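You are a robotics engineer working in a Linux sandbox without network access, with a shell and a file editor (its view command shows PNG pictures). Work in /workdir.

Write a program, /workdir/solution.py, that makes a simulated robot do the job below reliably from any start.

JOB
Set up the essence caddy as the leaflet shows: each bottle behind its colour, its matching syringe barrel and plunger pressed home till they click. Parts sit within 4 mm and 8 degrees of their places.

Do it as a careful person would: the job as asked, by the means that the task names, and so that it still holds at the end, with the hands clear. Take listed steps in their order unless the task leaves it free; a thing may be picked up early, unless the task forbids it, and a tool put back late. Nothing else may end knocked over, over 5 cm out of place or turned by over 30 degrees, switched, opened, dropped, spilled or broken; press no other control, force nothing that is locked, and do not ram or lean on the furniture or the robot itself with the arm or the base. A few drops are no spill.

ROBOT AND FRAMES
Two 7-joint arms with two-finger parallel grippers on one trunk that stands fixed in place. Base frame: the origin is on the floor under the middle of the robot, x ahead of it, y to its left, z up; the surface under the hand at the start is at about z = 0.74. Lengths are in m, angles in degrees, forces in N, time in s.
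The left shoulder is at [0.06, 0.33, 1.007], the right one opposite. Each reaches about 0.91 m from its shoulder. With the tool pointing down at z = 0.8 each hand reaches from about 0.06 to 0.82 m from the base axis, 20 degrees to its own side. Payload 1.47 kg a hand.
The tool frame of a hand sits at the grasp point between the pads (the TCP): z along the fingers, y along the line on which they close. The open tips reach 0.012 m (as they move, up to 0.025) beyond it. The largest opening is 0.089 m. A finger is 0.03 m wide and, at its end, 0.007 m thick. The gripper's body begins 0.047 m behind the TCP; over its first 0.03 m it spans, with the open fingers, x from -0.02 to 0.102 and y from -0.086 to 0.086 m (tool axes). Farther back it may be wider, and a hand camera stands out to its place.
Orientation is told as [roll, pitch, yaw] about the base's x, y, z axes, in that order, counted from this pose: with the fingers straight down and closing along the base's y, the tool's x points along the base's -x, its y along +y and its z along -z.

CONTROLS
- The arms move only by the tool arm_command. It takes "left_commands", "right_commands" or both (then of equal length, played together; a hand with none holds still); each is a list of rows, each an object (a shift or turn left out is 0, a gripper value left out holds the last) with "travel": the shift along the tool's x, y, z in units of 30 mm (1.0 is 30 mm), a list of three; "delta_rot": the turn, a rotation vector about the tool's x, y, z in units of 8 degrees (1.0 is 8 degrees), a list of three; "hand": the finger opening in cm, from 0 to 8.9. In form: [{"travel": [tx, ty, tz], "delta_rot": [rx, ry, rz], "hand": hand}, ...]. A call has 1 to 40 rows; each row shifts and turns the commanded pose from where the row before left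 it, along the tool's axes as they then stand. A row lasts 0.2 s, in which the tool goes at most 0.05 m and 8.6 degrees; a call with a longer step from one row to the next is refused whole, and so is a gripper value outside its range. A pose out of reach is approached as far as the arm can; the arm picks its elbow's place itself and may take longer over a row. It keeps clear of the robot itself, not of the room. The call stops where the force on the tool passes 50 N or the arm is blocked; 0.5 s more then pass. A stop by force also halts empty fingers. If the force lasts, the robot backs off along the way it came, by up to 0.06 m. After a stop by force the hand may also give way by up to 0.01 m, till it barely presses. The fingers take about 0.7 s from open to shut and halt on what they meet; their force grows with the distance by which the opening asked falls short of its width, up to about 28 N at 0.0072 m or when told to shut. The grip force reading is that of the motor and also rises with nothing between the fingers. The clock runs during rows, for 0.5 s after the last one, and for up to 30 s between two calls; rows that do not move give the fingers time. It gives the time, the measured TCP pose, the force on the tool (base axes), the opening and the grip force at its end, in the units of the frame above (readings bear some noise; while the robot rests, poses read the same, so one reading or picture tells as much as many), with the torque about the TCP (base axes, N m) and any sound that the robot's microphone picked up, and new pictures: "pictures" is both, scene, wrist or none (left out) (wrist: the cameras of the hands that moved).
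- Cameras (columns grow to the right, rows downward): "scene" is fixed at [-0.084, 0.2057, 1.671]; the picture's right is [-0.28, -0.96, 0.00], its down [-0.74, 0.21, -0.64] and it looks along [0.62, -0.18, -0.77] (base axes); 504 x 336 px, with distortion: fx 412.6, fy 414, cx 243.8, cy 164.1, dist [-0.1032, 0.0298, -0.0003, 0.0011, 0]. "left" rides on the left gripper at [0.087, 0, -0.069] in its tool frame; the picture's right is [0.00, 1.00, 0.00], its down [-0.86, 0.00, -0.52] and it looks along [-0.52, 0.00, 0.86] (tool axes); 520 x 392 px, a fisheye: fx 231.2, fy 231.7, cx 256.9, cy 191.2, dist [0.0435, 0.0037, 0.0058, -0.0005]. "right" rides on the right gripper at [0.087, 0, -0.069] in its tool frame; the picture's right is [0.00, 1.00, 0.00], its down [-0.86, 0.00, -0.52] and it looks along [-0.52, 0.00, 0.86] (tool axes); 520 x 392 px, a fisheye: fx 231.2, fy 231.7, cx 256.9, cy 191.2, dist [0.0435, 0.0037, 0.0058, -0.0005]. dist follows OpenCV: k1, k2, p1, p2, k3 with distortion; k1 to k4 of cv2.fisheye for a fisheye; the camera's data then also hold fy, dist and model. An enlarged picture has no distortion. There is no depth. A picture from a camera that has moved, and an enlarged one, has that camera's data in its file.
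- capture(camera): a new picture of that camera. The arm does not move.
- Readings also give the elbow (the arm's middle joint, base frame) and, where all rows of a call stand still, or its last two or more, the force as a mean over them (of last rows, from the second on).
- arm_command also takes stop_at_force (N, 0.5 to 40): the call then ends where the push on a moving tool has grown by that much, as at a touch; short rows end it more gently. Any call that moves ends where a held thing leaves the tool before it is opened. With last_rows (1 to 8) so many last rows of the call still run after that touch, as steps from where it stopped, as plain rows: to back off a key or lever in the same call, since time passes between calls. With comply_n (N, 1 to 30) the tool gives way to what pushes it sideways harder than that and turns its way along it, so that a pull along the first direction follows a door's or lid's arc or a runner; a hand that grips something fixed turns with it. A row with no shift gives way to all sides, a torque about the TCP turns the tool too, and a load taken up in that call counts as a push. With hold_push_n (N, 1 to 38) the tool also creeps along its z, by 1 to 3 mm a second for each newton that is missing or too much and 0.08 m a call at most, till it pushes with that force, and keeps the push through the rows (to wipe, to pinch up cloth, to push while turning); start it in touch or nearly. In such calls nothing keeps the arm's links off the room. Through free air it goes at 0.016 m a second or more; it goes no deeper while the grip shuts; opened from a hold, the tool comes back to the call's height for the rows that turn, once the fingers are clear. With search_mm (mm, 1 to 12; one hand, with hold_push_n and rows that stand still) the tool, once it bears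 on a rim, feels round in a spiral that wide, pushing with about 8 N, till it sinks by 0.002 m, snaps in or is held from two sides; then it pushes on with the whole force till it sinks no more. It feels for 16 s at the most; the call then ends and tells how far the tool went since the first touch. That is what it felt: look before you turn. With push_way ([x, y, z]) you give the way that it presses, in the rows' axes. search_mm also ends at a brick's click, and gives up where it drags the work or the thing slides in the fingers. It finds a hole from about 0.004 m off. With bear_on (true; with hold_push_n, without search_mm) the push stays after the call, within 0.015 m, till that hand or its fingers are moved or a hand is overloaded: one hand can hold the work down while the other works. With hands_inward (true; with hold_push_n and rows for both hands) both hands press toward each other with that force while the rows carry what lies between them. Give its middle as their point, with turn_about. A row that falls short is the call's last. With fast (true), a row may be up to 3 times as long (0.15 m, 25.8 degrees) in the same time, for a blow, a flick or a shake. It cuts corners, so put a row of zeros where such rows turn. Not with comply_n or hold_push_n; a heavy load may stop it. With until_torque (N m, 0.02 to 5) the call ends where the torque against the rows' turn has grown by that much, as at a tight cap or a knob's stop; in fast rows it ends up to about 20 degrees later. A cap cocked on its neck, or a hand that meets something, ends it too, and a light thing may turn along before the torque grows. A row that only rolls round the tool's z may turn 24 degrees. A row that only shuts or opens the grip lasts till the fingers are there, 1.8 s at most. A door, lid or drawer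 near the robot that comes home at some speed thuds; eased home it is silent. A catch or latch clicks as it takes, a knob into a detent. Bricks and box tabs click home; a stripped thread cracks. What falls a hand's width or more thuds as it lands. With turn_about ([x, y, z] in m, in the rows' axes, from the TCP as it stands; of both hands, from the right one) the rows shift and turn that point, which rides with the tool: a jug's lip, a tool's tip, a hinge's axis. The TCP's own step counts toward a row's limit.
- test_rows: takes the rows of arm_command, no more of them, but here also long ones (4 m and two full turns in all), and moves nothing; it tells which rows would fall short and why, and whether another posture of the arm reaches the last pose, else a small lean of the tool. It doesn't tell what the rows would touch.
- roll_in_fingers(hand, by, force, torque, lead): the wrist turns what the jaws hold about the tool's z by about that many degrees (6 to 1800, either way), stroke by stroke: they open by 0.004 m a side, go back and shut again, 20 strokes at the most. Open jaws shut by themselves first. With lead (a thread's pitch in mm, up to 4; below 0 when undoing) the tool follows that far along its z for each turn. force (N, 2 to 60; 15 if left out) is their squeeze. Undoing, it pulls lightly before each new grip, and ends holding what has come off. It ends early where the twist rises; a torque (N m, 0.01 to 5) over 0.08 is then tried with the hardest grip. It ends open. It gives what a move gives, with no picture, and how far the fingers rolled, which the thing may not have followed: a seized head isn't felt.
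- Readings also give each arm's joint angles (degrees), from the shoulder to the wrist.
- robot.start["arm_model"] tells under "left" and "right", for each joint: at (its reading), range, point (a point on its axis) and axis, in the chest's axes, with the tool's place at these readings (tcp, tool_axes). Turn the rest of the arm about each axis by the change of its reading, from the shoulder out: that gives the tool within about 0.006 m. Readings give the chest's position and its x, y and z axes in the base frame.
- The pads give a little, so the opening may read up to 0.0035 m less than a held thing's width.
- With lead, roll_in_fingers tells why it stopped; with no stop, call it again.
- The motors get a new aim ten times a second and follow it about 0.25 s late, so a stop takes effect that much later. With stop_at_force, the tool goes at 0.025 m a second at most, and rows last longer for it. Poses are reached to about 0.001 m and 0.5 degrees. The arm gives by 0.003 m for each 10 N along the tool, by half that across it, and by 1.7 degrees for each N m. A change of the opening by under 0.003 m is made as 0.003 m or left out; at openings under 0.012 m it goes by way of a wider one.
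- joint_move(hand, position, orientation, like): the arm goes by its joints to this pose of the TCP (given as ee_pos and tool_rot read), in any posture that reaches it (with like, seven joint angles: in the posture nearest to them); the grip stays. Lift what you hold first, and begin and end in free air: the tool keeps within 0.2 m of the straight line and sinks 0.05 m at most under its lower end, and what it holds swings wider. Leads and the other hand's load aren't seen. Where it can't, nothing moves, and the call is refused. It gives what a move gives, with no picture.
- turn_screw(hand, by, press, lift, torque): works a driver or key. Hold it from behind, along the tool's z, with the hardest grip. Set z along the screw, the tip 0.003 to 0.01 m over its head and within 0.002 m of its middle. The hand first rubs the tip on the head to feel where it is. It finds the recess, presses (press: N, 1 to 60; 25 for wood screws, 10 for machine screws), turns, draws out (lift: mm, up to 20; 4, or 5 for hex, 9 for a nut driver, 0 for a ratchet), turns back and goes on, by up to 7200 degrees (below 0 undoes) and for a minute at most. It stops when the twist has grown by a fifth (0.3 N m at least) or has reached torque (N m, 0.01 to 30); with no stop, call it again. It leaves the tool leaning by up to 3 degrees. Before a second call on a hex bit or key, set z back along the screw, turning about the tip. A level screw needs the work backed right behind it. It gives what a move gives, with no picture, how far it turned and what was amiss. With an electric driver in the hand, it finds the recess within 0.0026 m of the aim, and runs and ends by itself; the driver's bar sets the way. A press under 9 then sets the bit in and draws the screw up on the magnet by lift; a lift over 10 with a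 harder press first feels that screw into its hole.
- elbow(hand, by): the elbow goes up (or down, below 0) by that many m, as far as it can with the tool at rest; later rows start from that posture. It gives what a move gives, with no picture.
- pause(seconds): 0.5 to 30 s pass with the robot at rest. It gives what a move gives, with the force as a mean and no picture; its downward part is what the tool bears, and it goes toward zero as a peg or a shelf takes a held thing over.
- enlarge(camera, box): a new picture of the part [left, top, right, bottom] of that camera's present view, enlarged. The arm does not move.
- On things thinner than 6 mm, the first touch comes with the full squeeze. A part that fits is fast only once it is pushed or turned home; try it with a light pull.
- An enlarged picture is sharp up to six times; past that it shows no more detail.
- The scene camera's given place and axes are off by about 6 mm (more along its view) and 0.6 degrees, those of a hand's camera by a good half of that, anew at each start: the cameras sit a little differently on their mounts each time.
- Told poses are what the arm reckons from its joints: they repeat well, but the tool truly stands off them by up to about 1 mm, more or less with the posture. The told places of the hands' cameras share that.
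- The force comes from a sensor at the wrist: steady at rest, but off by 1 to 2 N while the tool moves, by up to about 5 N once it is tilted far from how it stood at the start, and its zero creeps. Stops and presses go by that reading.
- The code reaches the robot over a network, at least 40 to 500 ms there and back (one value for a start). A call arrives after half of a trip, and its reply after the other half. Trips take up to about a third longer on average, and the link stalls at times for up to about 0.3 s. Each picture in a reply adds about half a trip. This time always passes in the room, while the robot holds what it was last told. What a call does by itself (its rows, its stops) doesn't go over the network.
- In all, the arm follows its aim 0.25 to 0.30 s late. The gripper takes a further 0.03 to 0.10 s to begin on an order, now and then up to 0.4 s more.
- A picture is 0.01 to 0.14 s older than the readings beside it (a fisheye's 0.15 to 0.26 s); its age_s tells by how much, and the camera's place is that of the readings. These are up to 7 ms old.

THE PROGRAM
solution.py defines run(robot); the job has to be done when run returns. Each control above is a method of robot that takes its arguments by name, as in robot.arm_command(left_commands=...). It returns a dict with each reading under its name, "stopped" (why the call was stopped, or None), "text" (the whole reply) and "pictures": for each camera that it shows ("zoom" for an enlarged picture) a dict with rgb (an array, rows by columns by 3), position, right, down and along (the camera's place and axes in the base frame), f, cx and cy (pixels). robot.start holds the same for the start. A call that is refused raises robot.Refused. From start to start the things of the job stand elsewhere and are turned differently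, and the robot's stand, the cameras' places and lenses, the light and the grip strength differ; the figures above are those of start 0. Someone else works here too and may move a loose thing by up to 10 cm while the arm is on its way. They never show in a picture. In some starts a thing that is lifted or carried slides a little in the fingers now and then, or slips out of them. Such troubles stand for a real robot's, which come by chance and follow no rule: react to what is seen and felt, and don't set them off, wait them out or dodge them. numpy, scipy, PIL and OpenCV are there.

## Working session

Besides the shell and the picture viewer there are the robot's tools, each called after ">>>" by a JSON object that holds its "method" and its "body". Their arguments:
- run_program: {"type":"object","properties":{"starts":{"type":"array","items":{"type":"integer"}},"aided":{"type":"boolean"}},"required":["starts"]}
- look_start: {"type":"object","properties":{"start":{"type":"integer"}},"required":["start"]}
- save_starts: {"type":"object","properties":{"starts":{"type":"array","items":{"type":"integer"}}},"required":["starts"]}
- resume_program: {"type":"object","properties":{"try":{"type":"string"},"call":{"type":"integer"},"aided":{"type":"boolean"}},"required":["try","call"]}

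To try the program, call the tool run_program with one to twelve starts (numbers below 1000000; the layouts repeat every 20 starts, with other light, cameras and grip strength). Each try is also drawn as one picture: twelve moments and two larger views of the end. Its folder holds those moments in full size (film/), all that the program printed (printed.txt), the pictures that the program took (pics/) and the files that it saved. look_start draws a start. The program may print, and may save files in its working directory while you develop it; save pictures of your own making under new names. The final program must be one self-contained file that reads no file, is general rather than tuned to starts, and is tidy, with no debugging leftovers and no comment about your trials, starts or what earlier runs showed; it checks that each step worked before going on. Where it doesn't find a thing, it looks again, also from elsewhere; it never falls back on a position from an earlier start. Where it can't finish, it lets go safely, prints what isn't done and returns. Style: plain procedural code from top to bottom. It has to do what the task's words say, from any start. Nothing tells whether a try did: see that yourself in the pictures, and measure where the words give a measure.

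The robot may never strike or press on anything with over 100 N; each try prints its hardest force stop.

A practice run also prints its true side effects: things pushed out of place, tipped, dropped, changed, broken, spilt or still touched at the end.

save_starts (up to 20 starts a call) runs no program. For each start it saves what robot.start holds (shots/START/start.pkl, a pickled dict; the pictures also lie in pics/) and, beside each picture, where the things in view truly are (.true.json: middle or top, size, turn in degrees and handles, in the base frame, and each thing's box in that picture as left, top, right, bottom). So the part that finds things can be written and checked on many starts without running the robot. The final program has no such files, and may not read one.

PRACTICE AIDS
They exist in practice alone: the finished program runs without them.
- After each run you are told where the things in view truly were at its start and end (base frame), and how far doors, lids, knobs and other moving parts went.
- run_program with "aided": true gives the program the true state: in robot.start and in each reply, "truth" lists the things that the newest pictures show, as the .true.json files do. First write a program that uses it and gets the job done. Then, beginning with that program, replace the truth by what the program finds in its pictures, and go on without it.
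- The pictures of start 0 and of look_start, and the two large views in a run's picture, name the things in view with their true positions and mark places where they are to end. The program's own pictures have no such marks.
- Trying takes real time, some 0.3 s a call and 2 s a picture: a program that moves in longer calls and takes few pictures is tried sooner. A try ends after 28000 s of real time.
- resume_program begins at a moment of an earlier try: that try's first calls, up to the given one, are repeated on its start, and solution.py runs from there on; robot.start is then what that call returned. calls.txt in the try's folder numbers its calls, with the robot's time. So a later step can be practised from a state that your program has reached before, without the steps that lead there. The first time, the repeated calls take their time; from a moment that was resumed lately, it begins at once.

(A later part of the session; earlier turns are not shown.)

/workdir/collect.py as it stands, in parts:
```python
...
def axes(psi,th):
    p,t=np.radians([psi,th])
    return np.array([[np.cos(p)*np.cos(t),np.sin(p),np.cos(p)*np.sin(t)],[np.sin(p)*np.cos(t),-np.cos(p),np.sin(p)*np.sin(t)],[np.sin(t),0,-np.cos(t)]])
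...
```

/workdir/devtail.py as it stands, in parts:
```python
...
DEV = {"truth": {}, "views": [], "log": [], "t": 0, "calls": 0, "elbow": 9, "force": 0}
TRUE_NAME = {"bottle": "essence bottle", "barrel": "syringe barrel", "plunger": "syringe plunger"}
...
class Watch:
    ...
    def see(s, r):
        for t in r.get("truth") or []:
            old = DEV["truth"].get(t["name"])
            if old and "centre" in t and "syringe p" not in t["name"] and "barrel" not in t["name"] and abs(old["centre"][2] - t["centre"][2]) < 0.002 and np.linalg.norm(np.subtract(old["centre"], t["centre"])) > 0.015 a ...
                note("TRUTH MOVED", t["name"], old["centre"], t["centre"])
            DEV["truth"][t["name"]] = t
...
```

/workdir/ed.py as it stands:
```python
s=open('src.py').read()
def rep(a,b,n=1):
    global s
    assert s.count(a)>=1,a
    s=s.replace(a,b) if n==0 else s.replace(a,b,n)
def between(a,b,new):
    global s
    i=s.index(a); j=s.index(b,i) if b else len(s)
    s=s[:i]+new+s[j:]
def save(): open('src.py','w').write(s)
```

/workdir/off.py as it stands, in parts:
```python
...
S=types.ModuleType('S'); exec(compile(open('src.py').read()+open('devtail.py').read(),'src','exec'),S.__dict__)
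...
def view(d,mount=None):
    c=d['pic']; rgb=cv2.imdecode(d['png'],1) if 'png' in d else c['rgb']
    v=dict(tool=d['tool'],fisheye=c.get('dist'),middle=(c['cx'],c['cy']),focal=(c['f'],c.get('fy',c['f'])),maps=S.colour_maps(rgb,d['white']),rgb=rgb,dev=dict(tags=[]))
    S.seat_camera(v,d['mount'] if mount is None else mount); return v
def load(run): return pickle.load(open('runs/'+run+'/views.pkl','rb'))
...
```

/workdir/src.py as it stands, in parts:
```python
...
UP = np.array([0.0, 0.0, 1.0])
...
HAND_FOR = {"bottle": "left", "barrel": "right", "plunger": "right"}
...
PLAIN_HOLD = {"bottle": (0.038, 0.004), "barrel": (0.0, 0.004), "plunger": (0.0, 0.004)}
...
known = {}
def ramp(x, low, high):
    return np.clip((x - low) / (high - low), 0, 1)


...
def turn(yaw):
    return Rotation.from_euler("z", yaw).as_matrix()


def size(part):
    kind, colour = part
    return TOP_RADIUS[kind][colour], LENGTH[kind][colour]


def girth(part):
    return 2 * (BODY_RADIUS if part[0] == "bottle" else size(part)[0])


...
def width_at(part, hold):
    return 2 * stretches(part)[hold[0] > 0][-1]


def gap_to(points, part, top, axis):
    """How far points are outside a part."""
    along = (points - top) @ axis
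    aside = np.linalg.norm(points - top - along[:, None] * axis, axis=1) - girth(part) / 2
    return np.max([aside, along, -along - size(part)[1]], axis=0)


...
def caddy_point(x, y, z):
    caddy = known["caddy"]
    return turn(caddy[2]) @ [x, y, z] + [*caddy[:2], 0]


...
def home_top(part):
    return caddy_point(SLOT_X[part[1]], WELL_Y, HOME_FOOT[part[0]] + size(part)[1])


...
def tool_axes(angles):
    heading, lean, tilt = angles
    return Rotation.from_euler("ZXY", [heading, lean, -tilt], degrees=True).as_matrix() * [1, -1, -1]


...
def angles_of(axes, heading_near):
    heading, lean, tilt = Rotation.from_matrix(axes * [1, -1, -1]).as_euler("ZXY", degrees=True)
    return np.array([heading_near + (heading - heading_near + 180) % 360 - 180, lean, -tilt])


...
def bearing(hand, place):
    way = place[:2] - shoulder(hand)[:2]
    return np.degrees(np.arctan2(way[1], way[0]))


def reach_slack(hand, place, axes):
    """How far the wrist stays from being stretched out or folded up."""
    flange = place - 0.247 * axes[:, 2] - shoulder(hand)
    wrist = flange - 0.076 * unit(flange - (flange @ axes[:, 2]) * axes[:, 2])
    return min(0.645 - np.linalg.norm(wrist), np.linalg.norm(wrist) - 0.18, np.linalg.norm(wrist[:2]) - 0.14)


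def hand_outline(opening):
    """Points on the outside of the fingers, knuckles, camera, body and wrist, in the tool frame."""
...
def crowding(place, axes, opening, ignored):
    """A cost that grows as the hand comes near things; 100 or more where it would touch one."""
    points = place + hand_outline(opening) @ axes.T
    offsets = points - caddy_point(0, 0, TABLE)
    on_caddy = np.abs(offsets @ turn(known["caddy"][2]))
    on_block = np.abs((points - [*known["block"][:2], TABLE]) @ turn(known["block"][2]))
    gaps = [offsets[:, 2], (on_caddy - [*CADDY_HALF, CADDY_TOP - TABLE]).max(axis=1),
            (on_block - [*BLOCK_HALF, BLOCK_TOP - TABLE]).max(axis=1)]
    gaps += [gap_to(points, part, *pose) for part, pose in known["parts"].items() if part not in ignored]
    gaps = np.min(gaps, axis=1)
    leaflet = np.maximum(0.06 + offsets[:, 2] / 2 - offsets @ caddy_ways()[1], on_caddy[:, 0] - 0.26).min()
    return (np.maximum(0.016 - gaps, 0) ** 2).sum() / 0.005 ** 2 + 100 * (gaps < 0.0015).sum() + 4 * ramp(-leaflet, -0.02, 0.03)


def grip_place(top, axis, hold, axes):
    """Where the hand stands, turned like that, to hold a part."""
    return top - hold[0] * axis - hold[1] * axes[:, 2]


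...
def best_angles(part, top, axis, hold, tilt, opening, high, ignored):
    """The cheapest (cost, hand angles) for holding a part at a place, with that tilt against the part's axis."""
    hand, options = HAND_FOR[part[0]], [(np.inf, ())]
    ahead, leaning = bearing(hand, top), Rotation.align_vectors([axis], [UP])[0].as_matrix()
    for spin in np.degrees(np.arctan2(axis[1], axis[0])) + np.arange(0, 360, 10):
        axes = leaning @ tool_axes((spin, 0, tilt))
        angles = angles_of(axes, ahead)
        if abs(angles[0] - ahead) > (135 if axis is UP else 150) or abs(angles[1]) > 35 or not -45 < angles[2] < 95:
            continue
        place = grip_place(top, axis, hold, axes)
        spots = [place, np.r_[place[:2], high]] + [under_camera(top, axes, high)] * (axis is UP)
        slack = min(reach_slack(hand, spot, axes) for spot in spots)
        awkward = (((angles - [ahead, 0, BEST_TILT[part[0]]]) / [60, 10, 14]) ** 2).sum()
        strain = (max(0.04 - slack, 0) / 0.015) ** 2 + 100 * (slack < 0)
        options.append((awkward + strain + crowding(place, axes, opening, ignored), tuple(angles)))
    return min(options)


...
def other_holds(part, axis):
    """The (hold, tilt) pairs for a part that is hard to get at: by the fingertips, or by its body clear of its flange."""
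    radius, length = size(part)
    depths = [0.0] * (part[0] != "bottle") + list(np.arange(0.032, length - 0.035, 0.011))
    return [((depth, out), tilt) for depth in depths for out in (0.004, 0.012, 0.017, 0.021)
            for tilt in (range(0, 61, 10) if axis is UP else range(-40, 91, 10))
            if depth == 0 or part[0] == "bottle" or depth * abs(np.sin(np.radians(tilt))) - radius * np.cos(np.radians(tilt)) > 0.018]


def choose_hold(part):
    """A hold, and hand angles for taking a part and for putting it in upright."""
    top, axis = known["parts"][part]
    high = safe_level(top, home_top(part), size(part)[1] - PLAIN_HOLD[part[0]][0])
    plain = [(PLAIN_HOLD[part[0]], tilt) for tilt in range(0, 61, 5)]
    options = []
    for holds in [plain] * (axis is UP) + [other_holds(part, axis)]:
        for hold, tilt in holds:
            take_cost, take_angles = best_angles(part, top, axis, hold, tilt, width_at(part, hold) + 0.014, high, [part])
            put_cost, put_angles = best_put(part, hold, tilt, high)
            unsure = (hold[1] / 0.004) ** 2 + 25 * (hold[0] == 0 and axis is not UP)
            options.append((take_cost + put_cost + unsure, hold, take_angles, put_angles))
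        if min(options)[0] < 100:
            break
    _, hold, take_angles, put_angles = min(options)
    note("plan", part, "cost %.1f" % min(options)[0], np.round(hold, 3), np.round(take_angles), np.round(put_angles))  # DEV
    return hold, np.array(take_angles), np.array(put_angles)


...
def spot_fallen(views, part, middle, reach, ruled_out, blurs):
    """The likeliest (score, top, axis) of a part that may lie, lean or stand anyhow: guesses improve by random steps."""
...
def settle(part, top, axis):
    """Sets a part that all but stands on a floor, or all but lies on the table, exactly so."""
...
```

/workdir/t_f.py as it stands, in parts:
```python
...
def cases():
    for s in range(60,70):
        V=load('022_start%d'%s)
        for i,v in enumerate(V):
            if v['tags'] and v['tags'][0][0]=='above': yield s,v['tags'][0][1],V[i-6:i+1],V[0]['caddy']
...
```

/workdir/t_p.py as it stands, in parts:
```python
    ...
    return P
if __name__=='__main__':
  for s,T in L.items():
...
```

>>> {"method": "run_program", "body": {"starts": [61,62,64,68], "aided": true}}

```text
start 61: the program ran to its end; ended at 140 s after 93 calls; force stops 0; side effects: none; picture: runs/023_start61/film.png
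truly, at the start (base frame, m): marble essence caddy middle [0.437, 0.013, 0.755], turned -88.0 degrees; red essence bottle middle [0.305, 0.227, 0.784], turned -82.0 degrees; blue essence bottle middle [0.441, 0.185, 0.784], turned -57.0 degrees; orange essence bottle middle [0.322, 0.311, 0.784], turned 136.0 degrees; red syringe barrel middle [0.355, -0.186, 0.782], turned -119.0 degrees; red syringe plunger middle [0.401, -0.211, 0.785], turned -119.0 degrees; blue syringe barrel middle [0.333, -0.226, 0.79], turned -119.0 degrees; blue syringe plunger middle [0.423, -0.171, 0.793], turned -119.0 degrees; orange syringe barrel middle [0.378, -0.145, 0.796], turned -119.0 degrees; orange syringe plunger middle [0.378, -0.251, 0.799], turned -119.0 degrees; syringe block middle [0.378, -0.198, 0.76], turned -119.0 degrees; essence caddy leaflet middle [0.607, -0.019, 0.873], turned -91.0 degrees; light switch rocker middle [0.735, 0.05, 1.193], turned to 7.0 degrees (shut -7.0, open 7.0)
truly, at the end (base frame, m): marble essence caddy middle [0.437, 0.013, 0.755], turned -88.0 degrees; red essence bottle middle [0.305, 0.227, 0.784], turned -82.0 degrees; blue essence bottle middle [0.441, 0.185, 0.784], turned -57.0 degrees; orange essence bottle middle [0.338, 0.171, 0.762], turned 138.0 degrees; red syringe barrel middle [0.355, -0.186, 0.782], turned -119.0 degrees; red syringe plunger middle [0.401, -0.211, 0.785], turned -119.0 degrees; blue syringe barrel middle [0.333, -0.226, 0.79], turned -119.0 degrees; blue syringe plunger middle [0.423, -0.171, 0.793], turned -119.0 degrees; orange syringe barrel middle [0.378, -0.145, 0.796], turned -119.0 degrees; orange syringe plunger middle [0.378, -0.251, 0.799], turned -119.0 degrees; syringe block middle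 [0.378, -0.198, 0.76], turned -119.0 degrees
truly, parts that move: light switch rocker turns from -7 (shut) to 7 (open) degrees: 7 at the start, 7 to 7 on the way, 7 at the end
 "solution.py", line 1016, in install
    hold, take_angles, put_angles = choose_hold(part)
                                    ~~~~~~~~~~~^^^^^^
  File "solution.py", line 344, in choose_hold
    take_cost, take_angles = best_angles(part, top, axis, hold, tilt, width_at(part, hold) + 0.014, high, [part])
                                                                      ~~~~~~~~^^^^^^^^^^^^
  File "solution.py", line 84, in width_at
    return 2 * stretches(part)[hold[0] > 0][-1]
               ~~~~~~~~~~~~~~~^^^^^^^^^^^^^
TypeError: list indices must be integers or slices, not numpy.bool

start 62: the program ran to its end; ended at 140 s after 88 calls; force stops 0; side effects: none; picture: runs/023_start62/film.png
truly, at the start (base frame, m): marble essence caddy middle [0.364, 0.038, 0.755], turned -84.0 degrees; red essence bottle middle [0.307, 0.219, 0.784], turned 157.0 degrees; blue essence bottle middle [0.383, 0.204, 0.784], turned 70.0 degrees; orange essence bottle middle [0.443, 0.398, 0.784], turned 90.0 degrees; red syringe barrel middle [0.345, -0.185, 0.782], turned -88.0 degrees; red syringe plunger middle [0.397, -0.183, 0.785], turned -88.0 degrees; blue syringe barrel middle [0.347, -0.231, 0.79], turned -88.0 degrees; blue syringe plunger middle [0.395, -0.137, 0.793], turned -88.0 degrees; orange syringe barrel middle [0.343, -0.139, 0.796], turned -88.0 degrees; orange syringe plunger middle [0.399, -0.229, 0.799], turned -88.0 degrees; essence caddy leaflet middle [0.561, 0.06, 0.873], turned -90.0 degrees; light switch rocker middle [0.685, 0.1, 1.193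], turned to 7.0 degrees (shut -7.0, open 7.0); syringe block middle [0.371, -0.184, 0.76], turned -88.0 degrees
truly, at the end (base frame, m): marble essence caddy middle [0.364, 0.038, 0.755], turned -84.0 degrees; red essence bottle middle [0.307, 0.219, 0.784], turned 157.0 degrees; blue essence bottle middle [0.375, 0.224, 0.762], turned 20.0 degrees; orange essence bottle middle [0.443, 0.398, 0.784], turned 90.0 degrees; red syringe barrel middle [0.345, -0.185, 0.782], turned -88.0 degrees; red syringe plunger middle [0.397, -0.183, 0.785], turned -88.0 degrees; blue syringe barrel middle [0.347, -0.231, 0.79], turned -88.0 degrees; blue syringe plunger middle [0.395, -0.137, 0.793], turned -88.0 degrees; orange syringe barrel middle [0.343, -0.139, 0.796], turned -88.0 degrees; orange syringe plunger middle [0.399, -0.229, 0.799], turned -88.0 degrees; essence caddy leaflet middle [0.561, 0.06, 0.873], turned -90.0 degrees; syringe block middle [0.371, -0.184, 0.76], turned -88.0 degrees
truly, parts that move: light switch rocker turns from -7 (shut) to 7 (open) degrees: 7 at the start, 7 to 7 on the way, 7 at the end
 "solution.py", line 1016, in install
    hold, take_angles, put_angles = choose_hold(part)
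                                    ~~~~~~~~~~~^^^^^^
  File "solution.py", line 344, in choose_hold
    take_cost, take_angles = best_angles(part, top, axis, hold, tilt, width_at(part, hold) + 0.014, high, [part])
                                                                      ~~~~~~~~^^^^^^^^^^^^
  File "solution.py", line 84, in width_at
    return 2 * stretches(part)[hold[0] > 0][-1]
               ~~~~~~~~~~~~~~~^^^^^^^^^^^^^
TypeError: list indices must be integers or slices, not numpy.bool

start 64: the program ran to its end; ended at 173 s after 88 calls; force stops 0; side effects: none; picture: runs/023_start64/film.png
truly, at the start (base frame, m): marble essence caddy middle [0.456, 0.043, 0.755], turned 71.0 degrees; red essence bottle middle [0.362, 0.265, 0.784], turned -67.0 degrees; blue essence bottle middle [0.441, 0.24, 0.784], turned 149.0 degrees; orange essence bottle middle [0.393, 0.336, 0.784], turned 13.0 degrees; red syringe barrel middle [0.448, -0.169, 0.782], turned -98.0 degrees; red syringe plunger middle [0.5, -0.177, 0.785], turned -98.0 degrees; blue syringe barrel middle [0.442, -0.215, 0.79], turned -98.0 degrees; blue syringe plunger middle [0.507, -0.132, 0.793], turned -98.0 degrees; orange syringe barrel middle [0.455, -0.124, 0.796], turned -98.0 degrees; orange syringe plunger middle [0.493, -0.223, 0.799], turned -98.0 degrees; syringe block middle [0.474, -0.173, 0.76], turned -98.0 degrees; essence caddy leaflet middle [0.653, 0.096, 0.873], turned -89.0 degrees; light switch rocker middle [0.785, 0.1, 1.193], turned to 7.0 degrees (shut -7.0, open 7.0); scrap tray middle [0.395, 0.53, 0.752], turned -90.0 degrees
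truly, at the end (base frame, m): marble essence caddy middle [0.456, 0.043, 0.755], turned 71.0 degrees; red essence bottle middle [0.426, 0.283, 0.762], turned -52.0 degrees; blue essence bottle middle [0.444, 0.241, 0.784], turned 147.0 degrees; orange essence bottle middle [0.393, 0.337, 0.784], turned 14.0 degrees; red syringe barrel middle [0.448, -0.169, 0.782], turned -98.0 degrees; red syringe plunger middle [0.5, -0.177, 0.785], turned -98.0 degrees; blue syringe barrel middle [0.442, -0.215, 0.79], turned -98.0 degrees; blue syringe plunger middle [0.507, -0.132, 0.793], turned -98.0 degrees; orange syringe barrel middle [0.455, -0.124, 0.796], turned -98.0 degrees; orange syringe plunger middle [0.493, -0.223, 0.799], turned -98.0 degrees; scrap tray middle [0.395, 0.53, 0.752], turned -90.0 degrees; syringe block middle [0.474, -0.173, 0.76], turned -98.0 degrees; essence caddy leaflet middle [0.653, 0.096, 0.873], turned -89.0 degrees; pump block middle [0.505, 0.58, 0.786], turned -90.0 degrees
truly, parts that move: light switch rocker turns from -7 (shut) to 7 (open) degrees: 7 at the start, 7 to 7 on the way, 7 at the end
 "solution.py", line 1016, in install
    hold, take_angles, put_angles = choose_hold(part)
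                                    ~~~~~~~~~~~^^^^^^
  File "solution.py", line 344, in choose_hold
    take_cost, take_angles = best_angles(part, top, axis, hold, tilt, width_at(part, hold) + 0.014, high, [part])
                                                                      ~~~~~~~~^^^^^^^^^^^^
  File "solution.py", line 84, in width_at
    return 2 * stretches(part)[hold[0] > 0][-1]
               ~~~~~~~~~~~~~~~^^^^^^^^^^^^^
TypeError: list indices must be integers or slices, not numpy.bool

start 68: the program ran to its end; ended at 289 s after 160 calls; force stops 0; side effects: none; picture: runs/023_start68/film.png
truly, at the start (base frame, m): marble essence caddy middle [0.549, 0.05, 0.755], turned -83.0 degrees; red essence bottle middle [0.527, 0.296, 0.784], turned -63.0 degrees; blue essence bottle middle [0.527, 0.216, 0.784], turned -101.0 degrees; orange essence bottle middle [0.517, 0.391, 0.784], turned -59.0 degrees; red syringe barrel middle [0.496, -0.169, 0.782], turned -100.0 degrees; red syringe plunger middle [0.548, -0.178, 0.785], turned -100.0 degrees; blue syringe barrel middle [0.489, -0.214, 0.79], turned -100.0 degrees; blue syringe plunger middle [0.555, -0.132, 0.793], turned -100.0 degrees; orange syringe barrel middle [0.504, -0.124, 0.796], turned -100.0 degrees; orange syringe plunger middle [0.54, -0.223, 0.799], turned -100.0 degrees; syringe block middle [0.522, -0.173, 0.76], turned -100.0 degrees; essence caddy leaflet middle [0.743, 0.071, 0.873], turned -92.0 degrees
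truly, at the end (base frame, m): marble essence caddy middle [0.549, 0.05, 0.755], turned -83.0 degrees; red essence bottle middle [0.552, 0.122, 0.792], turned -127.0 degrees; blue essence bottle middle [0.56, 0.051, 0.792], turned -111.0 degrees; orange essence bottle middle [0.471, 0.342, 0.762], turned -43.0 degrees; red syringe barrel middle [0.496, -0.169, 0.782], turned -100.0 degrees; red syringe plunger middle [0.548, -0.178, 0.785], turned -100.0 degrees; blue syringe barrel middle [0.489, -0.214, 0.79], turned -100.0 degrees; blue syringe plunger middle [0.555, -0.132, 0.793], turned -100.0 degrees; orange syringe barrel middle [0.504, -0.124, 0.796], turned -100.0 degrees; orange syringe plunger middle [0.54, -0.223, 0.799], turned -100.0 degrees; syringe block middle [0.522, -0.173, 0.76], turned -100.0 degrees; scrap tray middle [0.495, 0.53, 0.752], turned -90.0 degrees
 "solution.py", line 1016, in install
    hold, take_angles, put_angles = choose_hold(part)
                                    ~~~~~~~~~~~^^^^^^
  File "solution.py", line 344, in choose_hold
    take_cost, take_angles = best_angles(part, top, axis, hold, tilt, width_at(part, hold) + 0.014, high, [part])
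                                                                      ~~~~~~~~^^^^^^^^^^^^
  File "solution.py", line 84, in width_at
    return 2 * stretches(part)[hold[0] > 0][-1]
               ~~~~~~~~~~~~~~~^^^^^^^^^^^^^
TypeError: list indices must be integers or slices, not numpy.bool
```

```bash
cd /workdir && sed -i 's/stretches(part)\[hold\[0\] > 0\]\[-1\]/stretches(part)[1 if hold[0] else 0][-1]/' src.py && grep -h -E "fallen|DROPPED" runs/023_*/log.txt | cut -c1-200; cat > t_q.py <<'EOF'
from off import *
import os,time
from multiprocessing import Pool
def cases():
    for s in range(60,70):
        V=load('022_start%d'%s)
        for i,v in enumerate(V):
            if v['tags'] and v['tags'][0][0]=='above': yield s,v['tags'][0][1],V[i-6:i+1],V[0]['caddy']
def setup(p,T,caddy):
    S.known.update(caddy=caddy,parts={},placed=[]); b=T['syringe block']; S.known['block']=np.r_[b['centre'][:2],np.radians(b['yaw'])]
    for k in S.HAND_FOR:
        for c in S.COLOURS:
            o=T.get(c+' '+S.TRUE_NAME[k])
            if o and (k,c)!=p and o['tilt']<10 and o['foot_top_z'][0]<0.76: S.known['parts'][k,c]=(o['centre']+S.UP*S.size((k,c))[1]/2,S.UP)
def fit(a):
    s,p,D,caddy=a; T=D[-1]['truth']; setup(p,T,caddy); t=T[p[1]+' '+S.TRUE_NAME[p[0]]]
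    g=S.spot_fallen([view(d) for d in D[1:6:2]],p,np.array(t['centre']),0.07,list(S.known['parts'].items()),np.geomspace(0.003,0.0007,22))
    return s,p,T,caddy,S.settle(p,*g[1:])
def plan(a):
    s,p,T,caddy,pose=a; setup(p,T,caddy); S.DEV['log'].clear(); t0=time.time()
    for k in list(S.HAND_FOR)[:list(S.HAND_FOR).index(p[0])]:
        for c in S.COLOURS: S.known['placed'].append((k,c)); S.known['parts'][k,c]=(S.home_top((k,c)),S.UP)
    S.known['parts'][p]=pose; S.choose_hold(p); u=pose[1]
    return '%d tilt %3.0f az %4.0f '%(s,np.degrees(np.arccos(u[2])),(np.degrees(np.arctan2(u[1],u[0]))-S.bearing(S.HAND_FOR[p[0]],pose[0])+180)%360-180)+S.DEV['log'][0][13:]+' %.0fs'%(time.time()-t0)
if __name__=='__main__':
    if not os.path.exists('poses.pkl'): pickle.dump(Pool().map(fit,list(cases())),open('poses.pkl','wb'))
    for l in Pool().imap(plan,pickle.load(open('poses.pkl','rb'))): print(l)
EOF
OMP_NUM_THREADS=1 timeout 570 python3 t_q.py
```

```text
108.7 #76 DROPPED ('bottle', 'orange') [0.338, 0.171, 0.762] 91 [0.736, 0.788]
124.4 #87 fallen? ('bottle', 'orange') 0.71 ERR [ 0.4 -2.5  0. ] true tilt 91 seen 85
140.3 #93 fallen ('bottle', 'orange') 0.58 ERR [-1.5 -3.   2.5] true tilt 91 seen 88 settled ERR [-1.5 -2.9  0.5] true tilt 91 seen 90
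112.3 #71 DROPPED ('bottle', 'blue') [0.375, 0.224, 0.762] 91 [0.731, 0.794]
126.5 #82 fallen? ('bottle', 'blue') 0.69 ERR [ 1.3 -1.1  3.4] true tilt 91 seen 88
139.7 #88 fallen ('bottle', 'blue') 0.72 ERR [ 0.5 -0.7 -0.3] true tilt 91 seen 89 settled ERR [ 0.5 -0.7  0.5] true tilt 91 seen 90
134.5 #71 DROPPED ('bottle', 'red') [0.426, 0.283, 0.762] 91 [0.731, 0.793]
155.6 #82 fallen? ('bottle', 'red') 0.63 ERR [0.4 0.  1. ] true tilt 91 seen 90
172.2 #88 fallen ('bottle', 'red') 0.60 ERR [-0.7  0.1  1.4] true tilt 91 seen 91 settled ERR [-0.7  0.1  0.5] true tilt 91 seen 90
257.5 #143 DROPPED ('bottle', 'orange') [0.471, 0.342, 0.762] 91 [0.739, 0.786]
274.2 #154 fallen? ('bottle', 'orange') 0.69 ERR [ 1.8 -0.  -0.6] true tilt 91 seen 91
287.8 #160 fallen ('bottle', 'orange') 0.63 ERR [ 1.4 -1.1  0.2] true tilt 91 seen 90 settled ERR [ 1.4 -1.1  0.5] true tilt 91 seen 90
60 tilt  90 az   31  ('bottle', 'red') cost 78.1 [0.032 0.017] [ 14. -20.  -0.] [-80.   0.  90.] 3s
60 tilt  86 az  129  ('barrel', 'red') cost 167.3 [0.032 0.017] [169.  10.  -6.] [ 0.  0. 80.] 1s
60 tilt  87 az  128  ('barrel', 'blue') cost 185.5 [0.032 0.017] [168.  30.  -6.] [30.  0. 80.] 2s
61 tilt  90 az  114  ('bottle', 'red') cost 76.5 [0.032 0.017] [ 97. -10. -10.] [-100.    0.   80.] 3s
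61 tilt  88 az  126  ('plunger', 'blue') cost 88.1 [0.    0.021] [164.   0. -18.] [20.  0. 70.] 2s
62 tilt  90 az  110  ('bottle', 'red') cost 51.9 [0.032 0.012] [-69.   0.  70.] [ 80.   0. -20.] 2s
62 tilt  87 az   53  ('barrel', 'orange') cost 56.6 [0.032 0.017] [107.   0. -17.] [ 0.  0. 70.] 3s
62 tilt  88 az  -99  ('plunger', 'blue') cost 188.6 [0.043 0.021] [-76.   0.  -8.] [20.  0. 80.] 3s
62 tilt  90 az   11  ('plunger', 'red') cost 67.8 [0.    0.012] [ 70. -20. -10.] [20.  0. 80.] 2s
63 tilt  86 az  -49  ('barrel', 'red') cost 78.9 [0.    0.017] [-10.  -0.  -6.] [50.  0. 80.] 2s
63 tilt  87 az   49  ('barrel', 'orange') cost 54.5 [0.043 0.017] [113.   0. -17.] [20.  0. 70.] 3s
63 tilt  98 az  -85  ('plunger', 'blue') cost 58.1 [0.032 0.017] [-52.   0. -28.] [-20.   0.  70.] 3s
63 tilt  77 az   93  ('plunger', 'red') cost 202.2 [0.032 0.017] [134. -19.   4.] [-10.   0.  80.] 1s
64 tilt  90 az  153  ('bottle', 'orange') cost 39.1 [0.032 0.012] [ 0.  0. 50.] [ 50.  -0. -40.] 3s
64 tilt  88 az   43  ('plunger', 'blue') cost 176.9 [0.054 0.017] [82. 10.  2.] [ 0.  0. 90.] 3s
64 tilt  86 az  119  ('barrel', 'red') cost 224.7 [0.    0.021] [159.   0. -26.] [70. -0. 60.] 2s
65 tilt  90 az  175  ('bottle', 'orange') cost 241.9 [0.043 0.012] [16.  0. 70.] [ 50.   0. -20.] 3s
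65 tilt  14 az   26  ('barrel', 'orange') cost 29.1 [0.    0.004] [61.  0.  6.] [40.  0. 20.] 6s
65 tilt  87 az -124  ('barrel', 'blue') cost 88.3 [0.043 0.021] [-94. -10.   3.] [40.  0. 90.] 2s
65 tilt  59 az   36  ('barrel', 'red') cost 62.2 [0.    0.012] [82.  0. -9.] [50.  0. 50.] 2s
65 tilt  60 az  126  ('plunger', 'orange') cost 63.6 [0.065 0.017] [162.   0.  20.] [60.  0. 80.] 4s
66 tilt  90 az  -51  ('bottle', 'red') cost 39.2 [0.032 0.012] [-116.    0.  -40.] [-80.   0.  50.] 4s
66 tilt  87 az   31  ('barrel', 'blue') cost 50.4 [0.032 0.017] [89.  0. -7.] [20.  0. 80.] 2s
66 tilt  88 az  -70  ('plunger', 'blue') cost 88.4 [0.    0.021] [-40.   0. -18.] [20.  0. 70.] 3s
67 tilt  88 az -103  ('plunger', 'orange') cost 65.5 [0.065 0.017] [-94.   0.   2.] [-10.   0.  90.] 4s
67 tilt  58 az   44  ('barrel', 'red') cost 48.6 [0.    0.012] [ 97.  -0. -18.] [50.  0. 40.] 2s
68 tilt  89 az   72  ('plunger', 'orange') cost 177.4 [0.065 0.021] [105.   0.   1.] [30.  0. 90.] 4s
68 tilt  75 az -118  ('barrel', 'blue') cost 66.7 [0.043 0.017] [-97.  -0.  15.] [30.  0. 90.] 3s
68 tilt 117 az  164  ('barrel', 'orange') cost 75.4 [0.054 0.021] [13. -9. 78.] [110.   0. -40.] 4s
69 tilt  79 az -114  ('barrel', 'red') cost 319.5 [0.032 0.021] [-86.   0.  11.] [30.  0. 90.] 2s
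69 tilt 119 az  148  ('barrel', 'blue') cost 66.6 [0.043 0.012] [163.  17. -31.] [40.  0. 90.] 2s
69 tilt  88 az   47  ('plunger', 'orange') cost 56.7 [0.032 0.017] [82.  0. -8.] [10.  0. 80.] 3ssrc:344: UserWarning: Gimbal lock detected. Setting third angle to zero since it is not possible to uniquely determine all angles.
src:344: UserWarning: Gimbal lock detected. Setting third angle to zero since it is not possible to uniquely determine all angles.
```

```bash
cd /workdir && python3 - <<'EOF'
s=open('t_q.py').read()
s=s.replace("S.choose_hold(p); u=pose[1]","h,A,B=S.choose_hold(p); u=pose[1]; G=gaps(p,S.grip_place(*pose,h,S.tool_axes(A)),S.tool_axes(A),S.width_at(p,h)+0.014)+' |'+gaps(p,S.grip_place(S.home_top(p),S.UP,h,S.tool_axes(B)),S.tool_axes(B),S.girth(p)+0.014,1)")
s=s.replace("+' %.0fs'%(time.time()-t0)","+G")
s=s.replace("def plan(a):","""def gaps(p,place,axes,opening,put=0):
    k=S.known; P=place+S.hand_outline(opening)@axes.T; o=P-S.caddy_point(0,0,S.TABLE)
    g={'tab':o[:,2],'cad':(abs(o@S.turn(k['caddy'][2]))-[*S.CADDY_HALF,.03]).max(1),'blk':(abs((P-[*k['block'][:2],.74])@S.turn(k['block'][2]))-[*S.BLOCK_HALF,.04]).max(1)}
    g.update({q[0][:2]+q[1][0]:S.gap_to(P,q,*v) for q,v in k['parts'].items() if q!=p and not (put and q[1]==p[1] and q in k['placed'])})
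    return ''.join(' %s %.1f(%d)'%(n,v.min()*1000,v.argmin()) for n,v in g.items() if v.min()<0.005)+' r%.0f'%(1000*S.reach_slack(S.HAND_FOR[p[0]],place,axes))
def plan(a):""")
open('t_q.py','w').write(s)
EOF
OMP_NUM_THREADS=1 timeout 570 python3 t_q.py 2>/dev/null | sed -e "s/[(')]//g" -e 's/  */ /g'
```

```text
60 tilt 90 az 31 bottle, red cost 78.1 [0.032 0.017] [ 14. -20. -0.] [-80. 0. 90.] tab 2.50 r27 | r121
60 tilt 86 az 129 barrel, red cost 167.3 [0.032 0.017] [169. 10. -6.] [ 0. 0. 80.] tab -3.225 r218 | r179
60 tilt 87 az 128 barrel, blue cost 185.5 [0.032 0.017] [168. 30. -6.] [30. 0. 80.] tab -7.925 blk 3.820 r155 | r213
61 tilt 90 az 114 bottle, red cost 76.5 [0.032 0.017] [ 97. -10. -10.] [-100. 0. 80.] boo 2.038 r5 | r204
61 tilt 88 az 126 plunger, blue cost 88.1 [0. 0.021] [164. 0. -18.] [20. 0. 70.] tab 2.120 r66 | r71
62 tilt 90 az 110 bottle, red cost 51.9 [0.032 0.012] [-69. 0. 70.] [ 80. 0. -20.] tab 4.00 r40 | r96
62 tilt 87 az 53 barrel, orange cost 56.6 [0.032 0.017] [107. 0. -17.] [ 0. 0. 70.] tab 2.220 cad 2.06 r159 | r54
62 tilt 88 az -99 plunger, blue cost 188.6 [0.043 0.021] [-76. 0. -8.] [20. 0. 80.] tab 2.920 blk -8.516 r164 | r57
62 tilt 90 az 11 plunger, red cost 67.8 [0. 0.012] [ 70. -20. -10.] [20. 0. 80.] r95 | r120
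63 tilt 86 az -49 barrel, red cost 78.9 [0. 0.017] [-10. -0. -6.] [50. 0. 80.] tab 2.520 r232 | r187
63 tilt 87 az 49 barrel, orange cost 54.5 [0.043 0.017] [113. 0. -17.] [20. 0. 70.] tab 1.720 cad 3.26 r201 | r55
63 tilt 98 az -85 plunger, blue cost 58.1 [0.032 0.017] [-52. 0. -28.] [-20. 0. 70.] tab 2.820 r212 | r194
63 tilt 77 az 93 plunger, red cost 202.2 [0.032 0.017] [134. -19. 4.] [-10. 0. 80.] tab 2.90 cad 3.325 blk -14.711 r97 | r163
64 tilt 90 az 153 bottle, orange cost 39.1 [0.032 0.012] [ 0. 0. 50.] [ 50. -0. -40.] tab 2.75 r69 | r193
64 tilt 88 az 43 plunger, blue cost 176.9 [0.054 0.017] [82. 10. 2.] [ 0. 0. 90.] tab -3.45 cad 1.721 r142 | r164
64 tilt 86 az 119 barrel, red cost 224.7 [0. 0.021] [159. 0. -26.] [70. -0. 60.] tab 1.820 cad -13.85 bor 4.26 r119 | r54
65 tilt 90 az 175 bottle, orange cost 241.9 [0.043 0.012] [16. 0. 70.] [ 50. 0. -20.] tab 4.00 r-55 | r177
65 tilt 14 az 26 barrel, orange cost 29.1 [0. 0.004] [61. 0. 6.] [40. 0. 20.] r197 | r189
65 tilt 87 az -124 barrel, blue cost 88.3 [0.043 0.021] [-94. -10. 3.] [40. 0. 90.] tab 2.40 cad 4.26 boo 3.429 r101 | r115
65 tilt 59 az 36 barrel, red cost 62.2 [0. 0.012] [82. 0. -9.] [50. 0. 50.] cad 2.120 bor 2.825 r104 | r187
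65 tilt 60 az 126 plunger, orange cost 63.6 [0.065 0.017] [162. 0. 20.] [60. 0. 80.] cad 1.720 bao 4.140 r126 | r68
66 tilt 90 az -51 bottle, red cost 39.2 [0.032 0.012] [-116. 0. -40.] [-80. 0. 50.] tab 2.139 r216 | r38
66 tilt 87 az 31 barrel, blue cost 50.4 [0.032 0.017] [89. 0. -7.] [20. 0. 80.] tab 2.020 r141 | r67
66 tilt 88 az -70 plunger, blue cost 88.4 [0. 0.021] [-40. 0. -18.] [20. 0. 70.] tab 2.125 r169 | r58
67 tilt 88 az -103 plunger, orange cost 65.5 [0.065 0.017] [-94. 0. 2.] [-10. 0. 90.] tab 2.30 r154 | r64
67 tilt 58 az 44 barrel, red cost 48.6 [0. 0.012] [ 97. -0. -18.] [50. 0. 40.] r133 | r95
68 tilt 89 az 72 plunger, orange cost 177.4 [0.065 0.021] [105. 0. 1.] [30. 0. 90.] cad 4.915 bao 0.337 r147 | r151
68 tilt 75 az -118 barrel, blue cost 66.7 [0.043 0.017] [-97. -0. 15.] [30. 0. 90.] blk 2.320 r141 | r188
68 tilt 117 az 164 barrel, orange cost 75.4 [0.054 0.021] [13. -9. 78.] [110. 0. -40.] cad 2.05 r125 | r61
69 tilt 79 az -114 barrel, red cost 319.5 [0.032 0.021] [-86. 0. 11.] [30. 0. 90.] blk 4.210 bao -14.225 plb -4.821 r179 | r145
69 tilt 119 az 148 barrel, blue cost 66.6 [0.043 0.012] [163. 17. -31.] [40. 0. 90.] r13 | r101
69 tilt 88 az 47 plunger, orange cost 56.7 [0.032 0.017] [82. 0. -8.] [10. 0. 80.] tab 1.820 r126 | r54
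```

```bash
cd /workdir && python3 - <<'EOF'
exec(open('ed.py').read())
rep('''    return (np.maximum(0.016 - gaps, 0) ** 2).sum() / 0.005 ** 2 + 100 * (gaps < 0.0015).sum() + 4 * ramp(-leaflet, -0.02, 0.03)
''','''    near, touching = np.maximum(0.016 - gaps, 0) / 0.005, np.maximum(0.0025 - gaps, 0) / 0.0025
    return (near ** 2 + 100 * touching).sum() + 4 * ramp(-leaflet, -0.02, 0.03)
''')
rep('''def gap_to(''','''def opening_for(part, hold):
    return width_at(part, hold) + (0.014 if hold == PLAIN_HOLD[part[0]] else 0.010)


def gap_to(''')
rep('width_at(part, hold) + 0.014','opening_for(part, hold)',0)
rep('''    for spin in np.degrees(np.arctan2(axis[1], axis[0])) + np.arange(0, 360, 10):
        axes = leaning @ tool_axes((spin, 0, tilt))
        angles = angles_of(axes, ahead)
        if abs(angles[0] - ahead) > (135 if axis is UP else 150) or abs(angles[1]) > 35 or not -45 < angles[2] < 95:
            continue
''','''    for spin in np.degrees(np.arctan2(axis[1], axis[0])) + np.arange(0, 360, 10):
        axes = leaning @ tool_axes((spin, 0, tilt))
        if abs(axes[2, 1]) > 0.55:
            continue
        angles = angles_of(axes, ahead)
        if abs(angles[0] - ahead) > (135 if axis is UP else 150) or not -45 < angles[2] < 95:
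            continue
''')
rep('(0.004, 0.012, 0.017, 0.021)','(0.004, 0.012, 0.016, 0.019, 0.022)')
rep('25 * (hold[0] == 0','40 * (hold[0] == 0')
save()
EOF
sed -i 's/S.width_at(p,h)+0.014/S.opening_for(p,h)/' t_q.py; OMP_NUM_THREADS=1 timeout 570 python3 t_q.py 2>/dev/null | sed -e "s/[(')]//g" -e 's/  */ /g'; cat src.py devtail.py drops.py > solution.py
```

```text
60 tilt 90 az 31 bottle, red cost 79.7 [0.032 0.019] [ 14. -20. -0.] [-80. 0. 90.] r27 | r121
60 tilt 86 az 129 barrel, red cost 75.6 [0.032 0.022] [169. 10. 4.] [-20. 0. 90.] tab 2.55 r186 | r117
60 tilt 87 az 128 barrel, blue cost 145.8 [0.032 0.022] [167. 20. 3.] [ 0. 0. 90.] tab 1.05 r162 | r214
61 tilt 90 az 114 bottle, red cost 77.6 [0.032 0.016] [ 97. -10. -0.] [-10. 0. 90.] boo 2.638 r26 | r63
61 tilt 88 az 126 plunger, blue cost 100.9 [0. 0.019] [164. 0. -8.] [10. 0. 80.] tab 2.520 r87 | r86
62 tilt 90 az 110 bottle, red cost 51.9 [0.032 0.012] [-69. 0. 70.] [ 80. 0. -20.] tab 4.00 r40 | r96
62 tilt 87 az 53 barrel, orange cost 56.3 [0.032 0.019] [107. 0. -17.] [ 0. 0. 70.] tab 4.120 cad 4.16 r160 | r54
62 tilt 88 az -99 plunger, blue cost 310.7 [0. 0.022] [-76. -20. -8.] [20. 0. 80.] tab -1.920 blk 2.36 r211 | r48
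62 tilt 90 az 11 plunger, red cost 83.3 [0. 0.012] [ 70. -20. -10.] [20. 0. 80.] cad 4.65 r95 | r120
63 tilt 86 az -49 barrel, red cost 96.4 [0. 0.019] [-10. -0. -6.] [50. 0. 80.] tab 4.520 r232 | r185
63 tilt 87 az 49 barrel, orange cost 53.4 [0.043 0.016] [113. 0. -7.] [10. 0. 80.] tab 3.020 cad 4.316 r170 | r85
63 tilt 98 az -85 plunger, blue cost 59.2 [0.043 0.016] [-52. 0. -28.] [-20. 0. 70.] tab 3.420 r208 | r194
63 tilt 77 az 93 plunger, red cost 561.5 [0. 0.022] [132. -29. -5.] [-10. 0. 70.] cad 1.725 blk -7.41 r61 | r168
64 tilt 90 az 153 bottle, orange cost 39.1 [0.032 0.012] [ 0. 0. 50.] [ 50. -0. -40.] tab 2.75 r69 | r193
64 tilt 88 az 43 plunger, blue cost 90.1 [0.043 0.022] [82. 10. 2.] [ 0. 0. 90.] tab 2.35 cad 2.521 r134 | r159
64 tilt 86 az 119 barrel, red cost 591.8 [0.032 0.022] [158. -20. 4.] [10. 0. 90.] tab -0.60 cad -6.625 bor 2.729 r117 | r67
65 tilt 90 az 175 bottle, orange cost 241.9 [0.043 0.012] [16. 0. 70.] [ 50. 0. -20.] tab 4.00 r-55 | r177
65 tilt 14 az 26 barrel, orange cost 35.4 [0.032 0.012] [41. -5. 47.] [30. 0. 60.] boo 3.920 r52 | r66
65 tilt 87 az -124 barrel, blue cost 85.5 [0.043 0.022] [-94. -10. 3.] [40. 0. 90.] tab 3.70 r101 | r114
65 tilt 59 az 36 barrel, red cost 83.5 [0. 0.016] [ 82. 0. -19.] [50. 0. 40.] cad 3.920 bob 4.55 bor 2.825 r64 | r210
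65 tilt 60 az 126 plunger, orange cost 65.1 [0.043 0.022] [162. 0. -0.] [40. -0. 60.] boo 3.225 r202 | r55
66 tilt 90 az -51 bottle, red cost 40.7 [0.032 0.012] [-116. 0. -30.] [-80. 0. 60.] tab 3.720 r182 | r39
66 tilt 87 az 31 barrel, blue cost 52.8 [0.032 0.019] [89. 0. -7.] [20. 0. 80.] tab 4.020 r141 | r65
66 tilt 88 az -70 plunger, blue cost 100.6 [0. 0.019] [-40. 0. -8.] [20. 0. 80.] tab 2.520 r147 | r55
67 tilt 88 az -103 plunger, orange cost 66.2 [0.065 0.019] [-94. 0. 2.] [-10. 0. 90.] tab 4.30 r155 | r64
67 tilt 58 az 44 barrel, red cost 64.2 [0. 0.012] [ 97. -0. -18.] [50. 0. 40.] r133 | r95
68 tilt 89 az 72 plunger, orange cost 157.9 [0.065 0.022] [105. -10. 1.] [30. 0. 90.] cad 2.720 bao 0.738 bab 3.841 r193 | r150
68 tilt 75 az -118 barrel, blue cost 68.3 [0.043 0.019] [-97. -0. 15.] [30. 0. 90.] blk 4.320 r141 | r186
68 tilt 117 az 164 barrel, orange cost 76.1 [0.054 0.022] [13. -9. 78.] [110. 0. -40.] cad 3.25 r124 | r60
69 tilt 79 az -114 barrel, red cost 845.6 [0.032 0.022] [-80. 29. 2.] [50. 0. 80.] blk -3.815 bao -9.525 plb 2.920 r44 | r151
69 tilt 119 az 148 barrel, blue cost 65.8 [0.043 0.012] [163. 17. -31.] [40. 0. 90.] r13 | r101
69 tilt 88 az 47 plunger, orange cost 58.3 [0.032 0.019] [82. 0. -8.] [10. 0. 80.] tab 3.820 r126 | r52
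```

>>> {"method": "run_program", "body": {"starts": [61,62,64,68], "aided": true}}

```text
start 61: the program ran to its end; ended at 524 s after 269 calls; force stops 0; side effects: none; picture: runs/024_start61/film.png
truly, at the start (base frame, m): marble essence caddy middle [0.437, 0.013, 0.755], turned -88.0 degrees; red essence bottle middle [0.305, 0.227, 0.784], turned -82.0 degrees; blue essence bottle middle [0.441, 0.185, 0.784], turned -57.0 degrees; orange essence bottle middle [0.322, 0.311, 0.784], turned 136.0 degrees; red syringe barrel middle [0.355, -0.186, 0.782], turned -119.0 degrees; red syringe plunger middle [0.401, -0.211, 0.785], turned -119.0 degrees; blue syringe barrel middle [0.333, -0.226, 0.79], turned -119.0 degrees; blue syringe plunger middle [0.423, -0.171, 0.793], turned -119.0 degrees; orange syringe barrel middle [0.378, -0.145, 0.796], turned -119.0 degrees; orange syringe plunger middle [0.378, -0.251, 0.799], turned -119.0 degrees; syringe block middle [0.378, -0.198, 0.76], turned -119.0 degrees; essence caddy leaflet middle [0.607, -0.019, 0.873], turned -91.0 degrees; light switch rocker middle [0.735, 0.05, 1.193], turned to 7.0 degrees (shut -7.0, open 7.0)
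truly, at the end (base frame, m): marble essence caddy middle [0.437, 0.013, 0.755], turned -88.0 degrees; red essence bottle middle [0.305, 0.227, 0.784], turned -82.0 degrees; blue essence bottle middle [0.441, 0.185, 0.784], turned -57.0 degrees; orange essence bottle middle [0.45, -0.059, 0.792], turned 71.0 degrees; red syringe barrel middle [0.355, -0.186, 0.782], turned -119.0 degrees; red syringe plunger middle [0.401, -0.211, 0.785], turned -119.0 degrees; blue syringe barrel middle [0.333, -0.226, 0.79], turned -119.0 degrees; blue syringe plunger middle [0.423, -0.171, 0.793], turned -119.0 degrees; orange syringe barrel middle [0.378, -0.145, 0.796], turned -119.0 degrees; orange syringe plunger middle [0.378, -0.251, 0.799], turned -119.0 degrees; white spray pump middle [0.455, 0.53, 0.802], turned -90.0 degrees; pump block middle [0.455, 0.53, 0.786], turned -90.0 degrees; scrap tray middle [0.345, 0.48, 0.752], turned -90.0 degrees; syringe block middle [0.378, -0.198, 0.76], turned -119.0 degrees; perfume flacon middle [0.44, 0.67, 0.787], turned -90.0 degrees; perfume flacon leaflet middle [0.61, 0.67, 0.873], turned -90.0 degrees
truly, parts that move: light switch rocker turns from -7 (shut) to 7 (open) degrees: 7 at the start, 7 to 7 on the way, 7 at the end
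Not done: orange bottle, blue bottle, red bottle, orange barrel, blue barrel, red barrel, orange plunger, blue plunger, red plunger

start 62: the program ran to its end; ended at 783 s after 404 calls; force stops 0; side effects: none; picture: runs/024_start62/film.png
truly, at the start (base frame, m): marble essence caddy middle [0.364, 0.038, 0.755], turned -84.0 degrees; red essence bottle middle [0.307, 0.219, 0.784], turned 157.0 degrees; blue essence bottle middle [0.383, 0.204, 0.784], turned 70.0 degrees; orange essence bottle middle [0.443, 0.398, 0.784], turned 90.0 degrees; red syringe barrel middle [0.345, -0.185, 0.782], turned -88.0 degrees; red syringe plunger middle [0.397, -0.183, 0.785], turned -88.0 degrees; blue syringe barrel middle [0.347, -0.231, 0.79], turned -88.0 degrees; blue syringe plunger middle [0.395, -0.137, 0.793], turned -88.0 degrees; orange syringe barrel middle [0.343, -0.139, 0.796], turned -88.0 degrees; orange syringe plunger middle [0.399, -0.229, 0.799], turned -88.0 degrees; essence caddy leaflet middle [0.561, 0.06, 0.873], turned -90.0 degrees; light switch rocker middle [0.685, 0.1, 1.193], turned to 7.0 degrees (shut -7.0, open 7.0); syringe block middle [0.371, -0.184, 0.76], turned -88.0 degrees
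truly, at the end (base frame, m): marble essence caddy middle [0.364, 0.038, 0.755], turned -84.0 degrees; red essence bottle middle [0.368, 0.11, 0.792], turned 177.0 degrees; blue essence bottle middle [0.375, 0.038, 0.792], turned 75.0 degrees; orange essence bottle middle [0.383, -0.034, 0.792], turned 0.0 degrees; red syringe barrel middle [0.373, -0.09, 0.783], turned -147.0 degrees; red syringe plunger middle [0.397, -0.183, 0.785], turned -88.0 degrees; blue syringe barrel middle [0.375, 0.039, 0.87], turned 3.0 degrees; blue syringe plunger middle [0.44, -0.107, 0.749], turned -5.0 degrees; orange syringe barrel middle [0.383, -0.034, 0.876], turned 104.0 degrees; orange syringe plunger middle [0.399, -0.229, 0.799], turned -88.0 degrees; white spray pump middle [0.405, 0.58, 0.802], turned -90.0 degrees; pump block middle [0.405, 0.58, 0.786], turned -90.0 degrees; syringe block middle [0.371, -0.184, 0.76], turned -88.0 degrees; scrap tray middle [0.295, 0.53, 0.752], turned -90.0 degrees; essence caddy leaflet middle [0.561, 0.06, 0.873], turned -90.0 degrees
truly, parts that move: light switch rocker turns from -7 (shut) to 7 (open) degrees: 7 at the start, 7 to 7 on the way, 7 at the end
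Not done: red barrel, orange plunger, blue plunger, red plunger

start 64: the program ran to its end; ended at 1345 s after 559 calls; force stops 0; side effects: essence plunger orange on the floor; picture: runs/024_start64/film.png
truly, at the start (base frame, m): marble essence caddy middle [0.456, 0.043, 0.755], turned 71.0 degrees; red essence bottle middle [0.362, 0.265, 0.784], turned -67.0 degrees; blue essence bottle middle [0.441, 0.24, 0.784], turned 149.0 degrees; orange essence bottle middle [0.393, 0.336, 0.784], turned 13.0 degrees; red syringe barrel middle [0.448, -0.169, 0.782], turned -98.0 degrees; red syringe plunger middle [0.5, -0.177, 0.785], turned -98.0 degrees; blue syringe barrel middle [0.442, -0.215, 0.79], turned -98.0 degrees; blue syringe plunger middle [0.507, -0.132, 0.793], turned -98.0 degrees; orange syringe barrel middle [0.455, -0.124, 0.796], turned -98.0 degrees; orange syringe plunger middle [0.493, -0.223, 0.799], turned -98.0 degrees; syringe block middle [0.474, -0.173, 0.76], turned -98.0 degrees; essence caddy leaflet middle [0.653, 0.096, 0.873], turned -89.0 degrees; light switch rocker middle [0.785, 0.1, 1.193], turned to 7.0 degrees (shut -7.0, open 7.0); scrap tray middle [0.395, 0.53, 0.752], turned -90.0 degrees
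truly, at the end (base frame, m): marble essence caddy middle [0.456, 0.043, 0.755], turned 71.0 degrees; red essence bottle middle [0.422, -0.021, 0.792], turned -73.0 degrees; blue essence bottle middle [0.445, 0.046, 0.792], turned 84.0 degrees; orange essence bottle middle [0.469, 0.115, 0.792], turned -38.0 degrees; red syringe barrel middle [0.422, -0.021, 0.862], turned -33.0 degrees; red syringe plunger middle [0.5, -0.177, 0.785], turned -98.0 degrees; blue syringe barrel middle [0.445, 0.046, 0.87], turned -102.0 degrees; blue syringe plunger middle [0.506, -0.132, 0.793], turned -98.0 degrees; orange syringe barrel middle [0.469, 0.115, 0.876], turned 14.0 degrees; orange syringe plunger middle [0.477, -0.935, 0.011], turned -77.0 degrees; white spray pump middle [0.505, 0.58, 0.802], turned -90.0 degrees; scrap tray middle [0.395, 0.53, 0.752], turned -90.0 degrees; pump block middle [0.505, 0.58, 0.786], turned -90.0 degrees; syringe block middle [0.474, -0.173, 0.76], turned -98.0 degrees
truly, parts that move: light switch rocker turns from -7 (shut) to 7 (open) degrees: 7 at the start, 7 to 7 on the way, 7 at the end
Not done: orange plunger, blue plunger, red plunger

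start 68: the program ran to its end; ended at 686 s after 315 calls; force stops 0; side effects: none; picture: runs/024_start68/film.png
truly, at the start (base frame, m): marble essence caddy middle [0.549, 0.05, 0.755], turned -83.0 degrees; red essence bottle middle [0.527, 0.296, 0.784], turned -63.0 degrees; blue essence bottle middle [0.527, 0.216, 0.784], turned -101.0 degrees; orange essence bottle middle [0.517, 0.391, 0.784], turned -59.0 degrees; red syringe barrel middle [0.496, -0.169, 0.782], turned -100.0 degrees; red syringe plunger middle [0.548, -0.178, 0.785], turned -100.0 degrees; blue syringe barrel middle [0.489, -0.214, 0.79], turned -100.0 degrees; blue syringe plunger middle [0.555, -0.132, 0.793], turned -100.0 degrees; orange syringe barrel middle [0.504, -0.124, 0.796], turned -100.0 degrees; orange syringe plunger middle [0.54, -0.223, 0.799], turned -100.0 degrees; syringe block middle [0.522, -0.173, 0.76], turned -100.0 degrees; essence caddy leaflet middle [0.743, 0.071, 0.873], turned -92.0 degrees
truly, at the end (base frame, m): marble essence caddy middle [0.549, 0.05, 0.755], turned -84.0 degrees; red essence bottle middle [0.552, 0.122, 0.792], turned -61.0 degrees; blue essence bottle middle [0.56, 0.051, 0.792], turned -111.0 degrees; orange essence bottle middle [0.568, -0.021, 0.792], turned -64.0 degrees; red syringe barrel middle [0.496, -0.17, 0.782], turned -100.0 degrees; red syringe plunger middle [0.547, -0.178, 0.785], turned -100.0 degrees; blue syringe barrel middle [0.488, -0.215, 0.79], turned -100.0 degrees; blue syringe plunger middle [0.554, -0.132, 0.793], turned -101.0 degrees; orange syringe barrel middle [0.535, -0.095, 0.78], turned -79.0 degrees; orange syringe plunger middle [0.54, -0.224, 0.799], turned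 -100.0 degrees; scrap tray middle [0.495, 0.53, 0.752], turned -90.0 degrees; white spray pump middle [0.605, 0.58, 0.802], turned -90.0 degrees; syringe block middle [0.522, -0.174, 0.76], turned -100.0 degrees; pump block middle [0.605, 0.58, 0.786], turned -90.0 degrees
Not done: orange barrel, blue barrel, red barrel, orange plunger, blue plunger, red plunger
```

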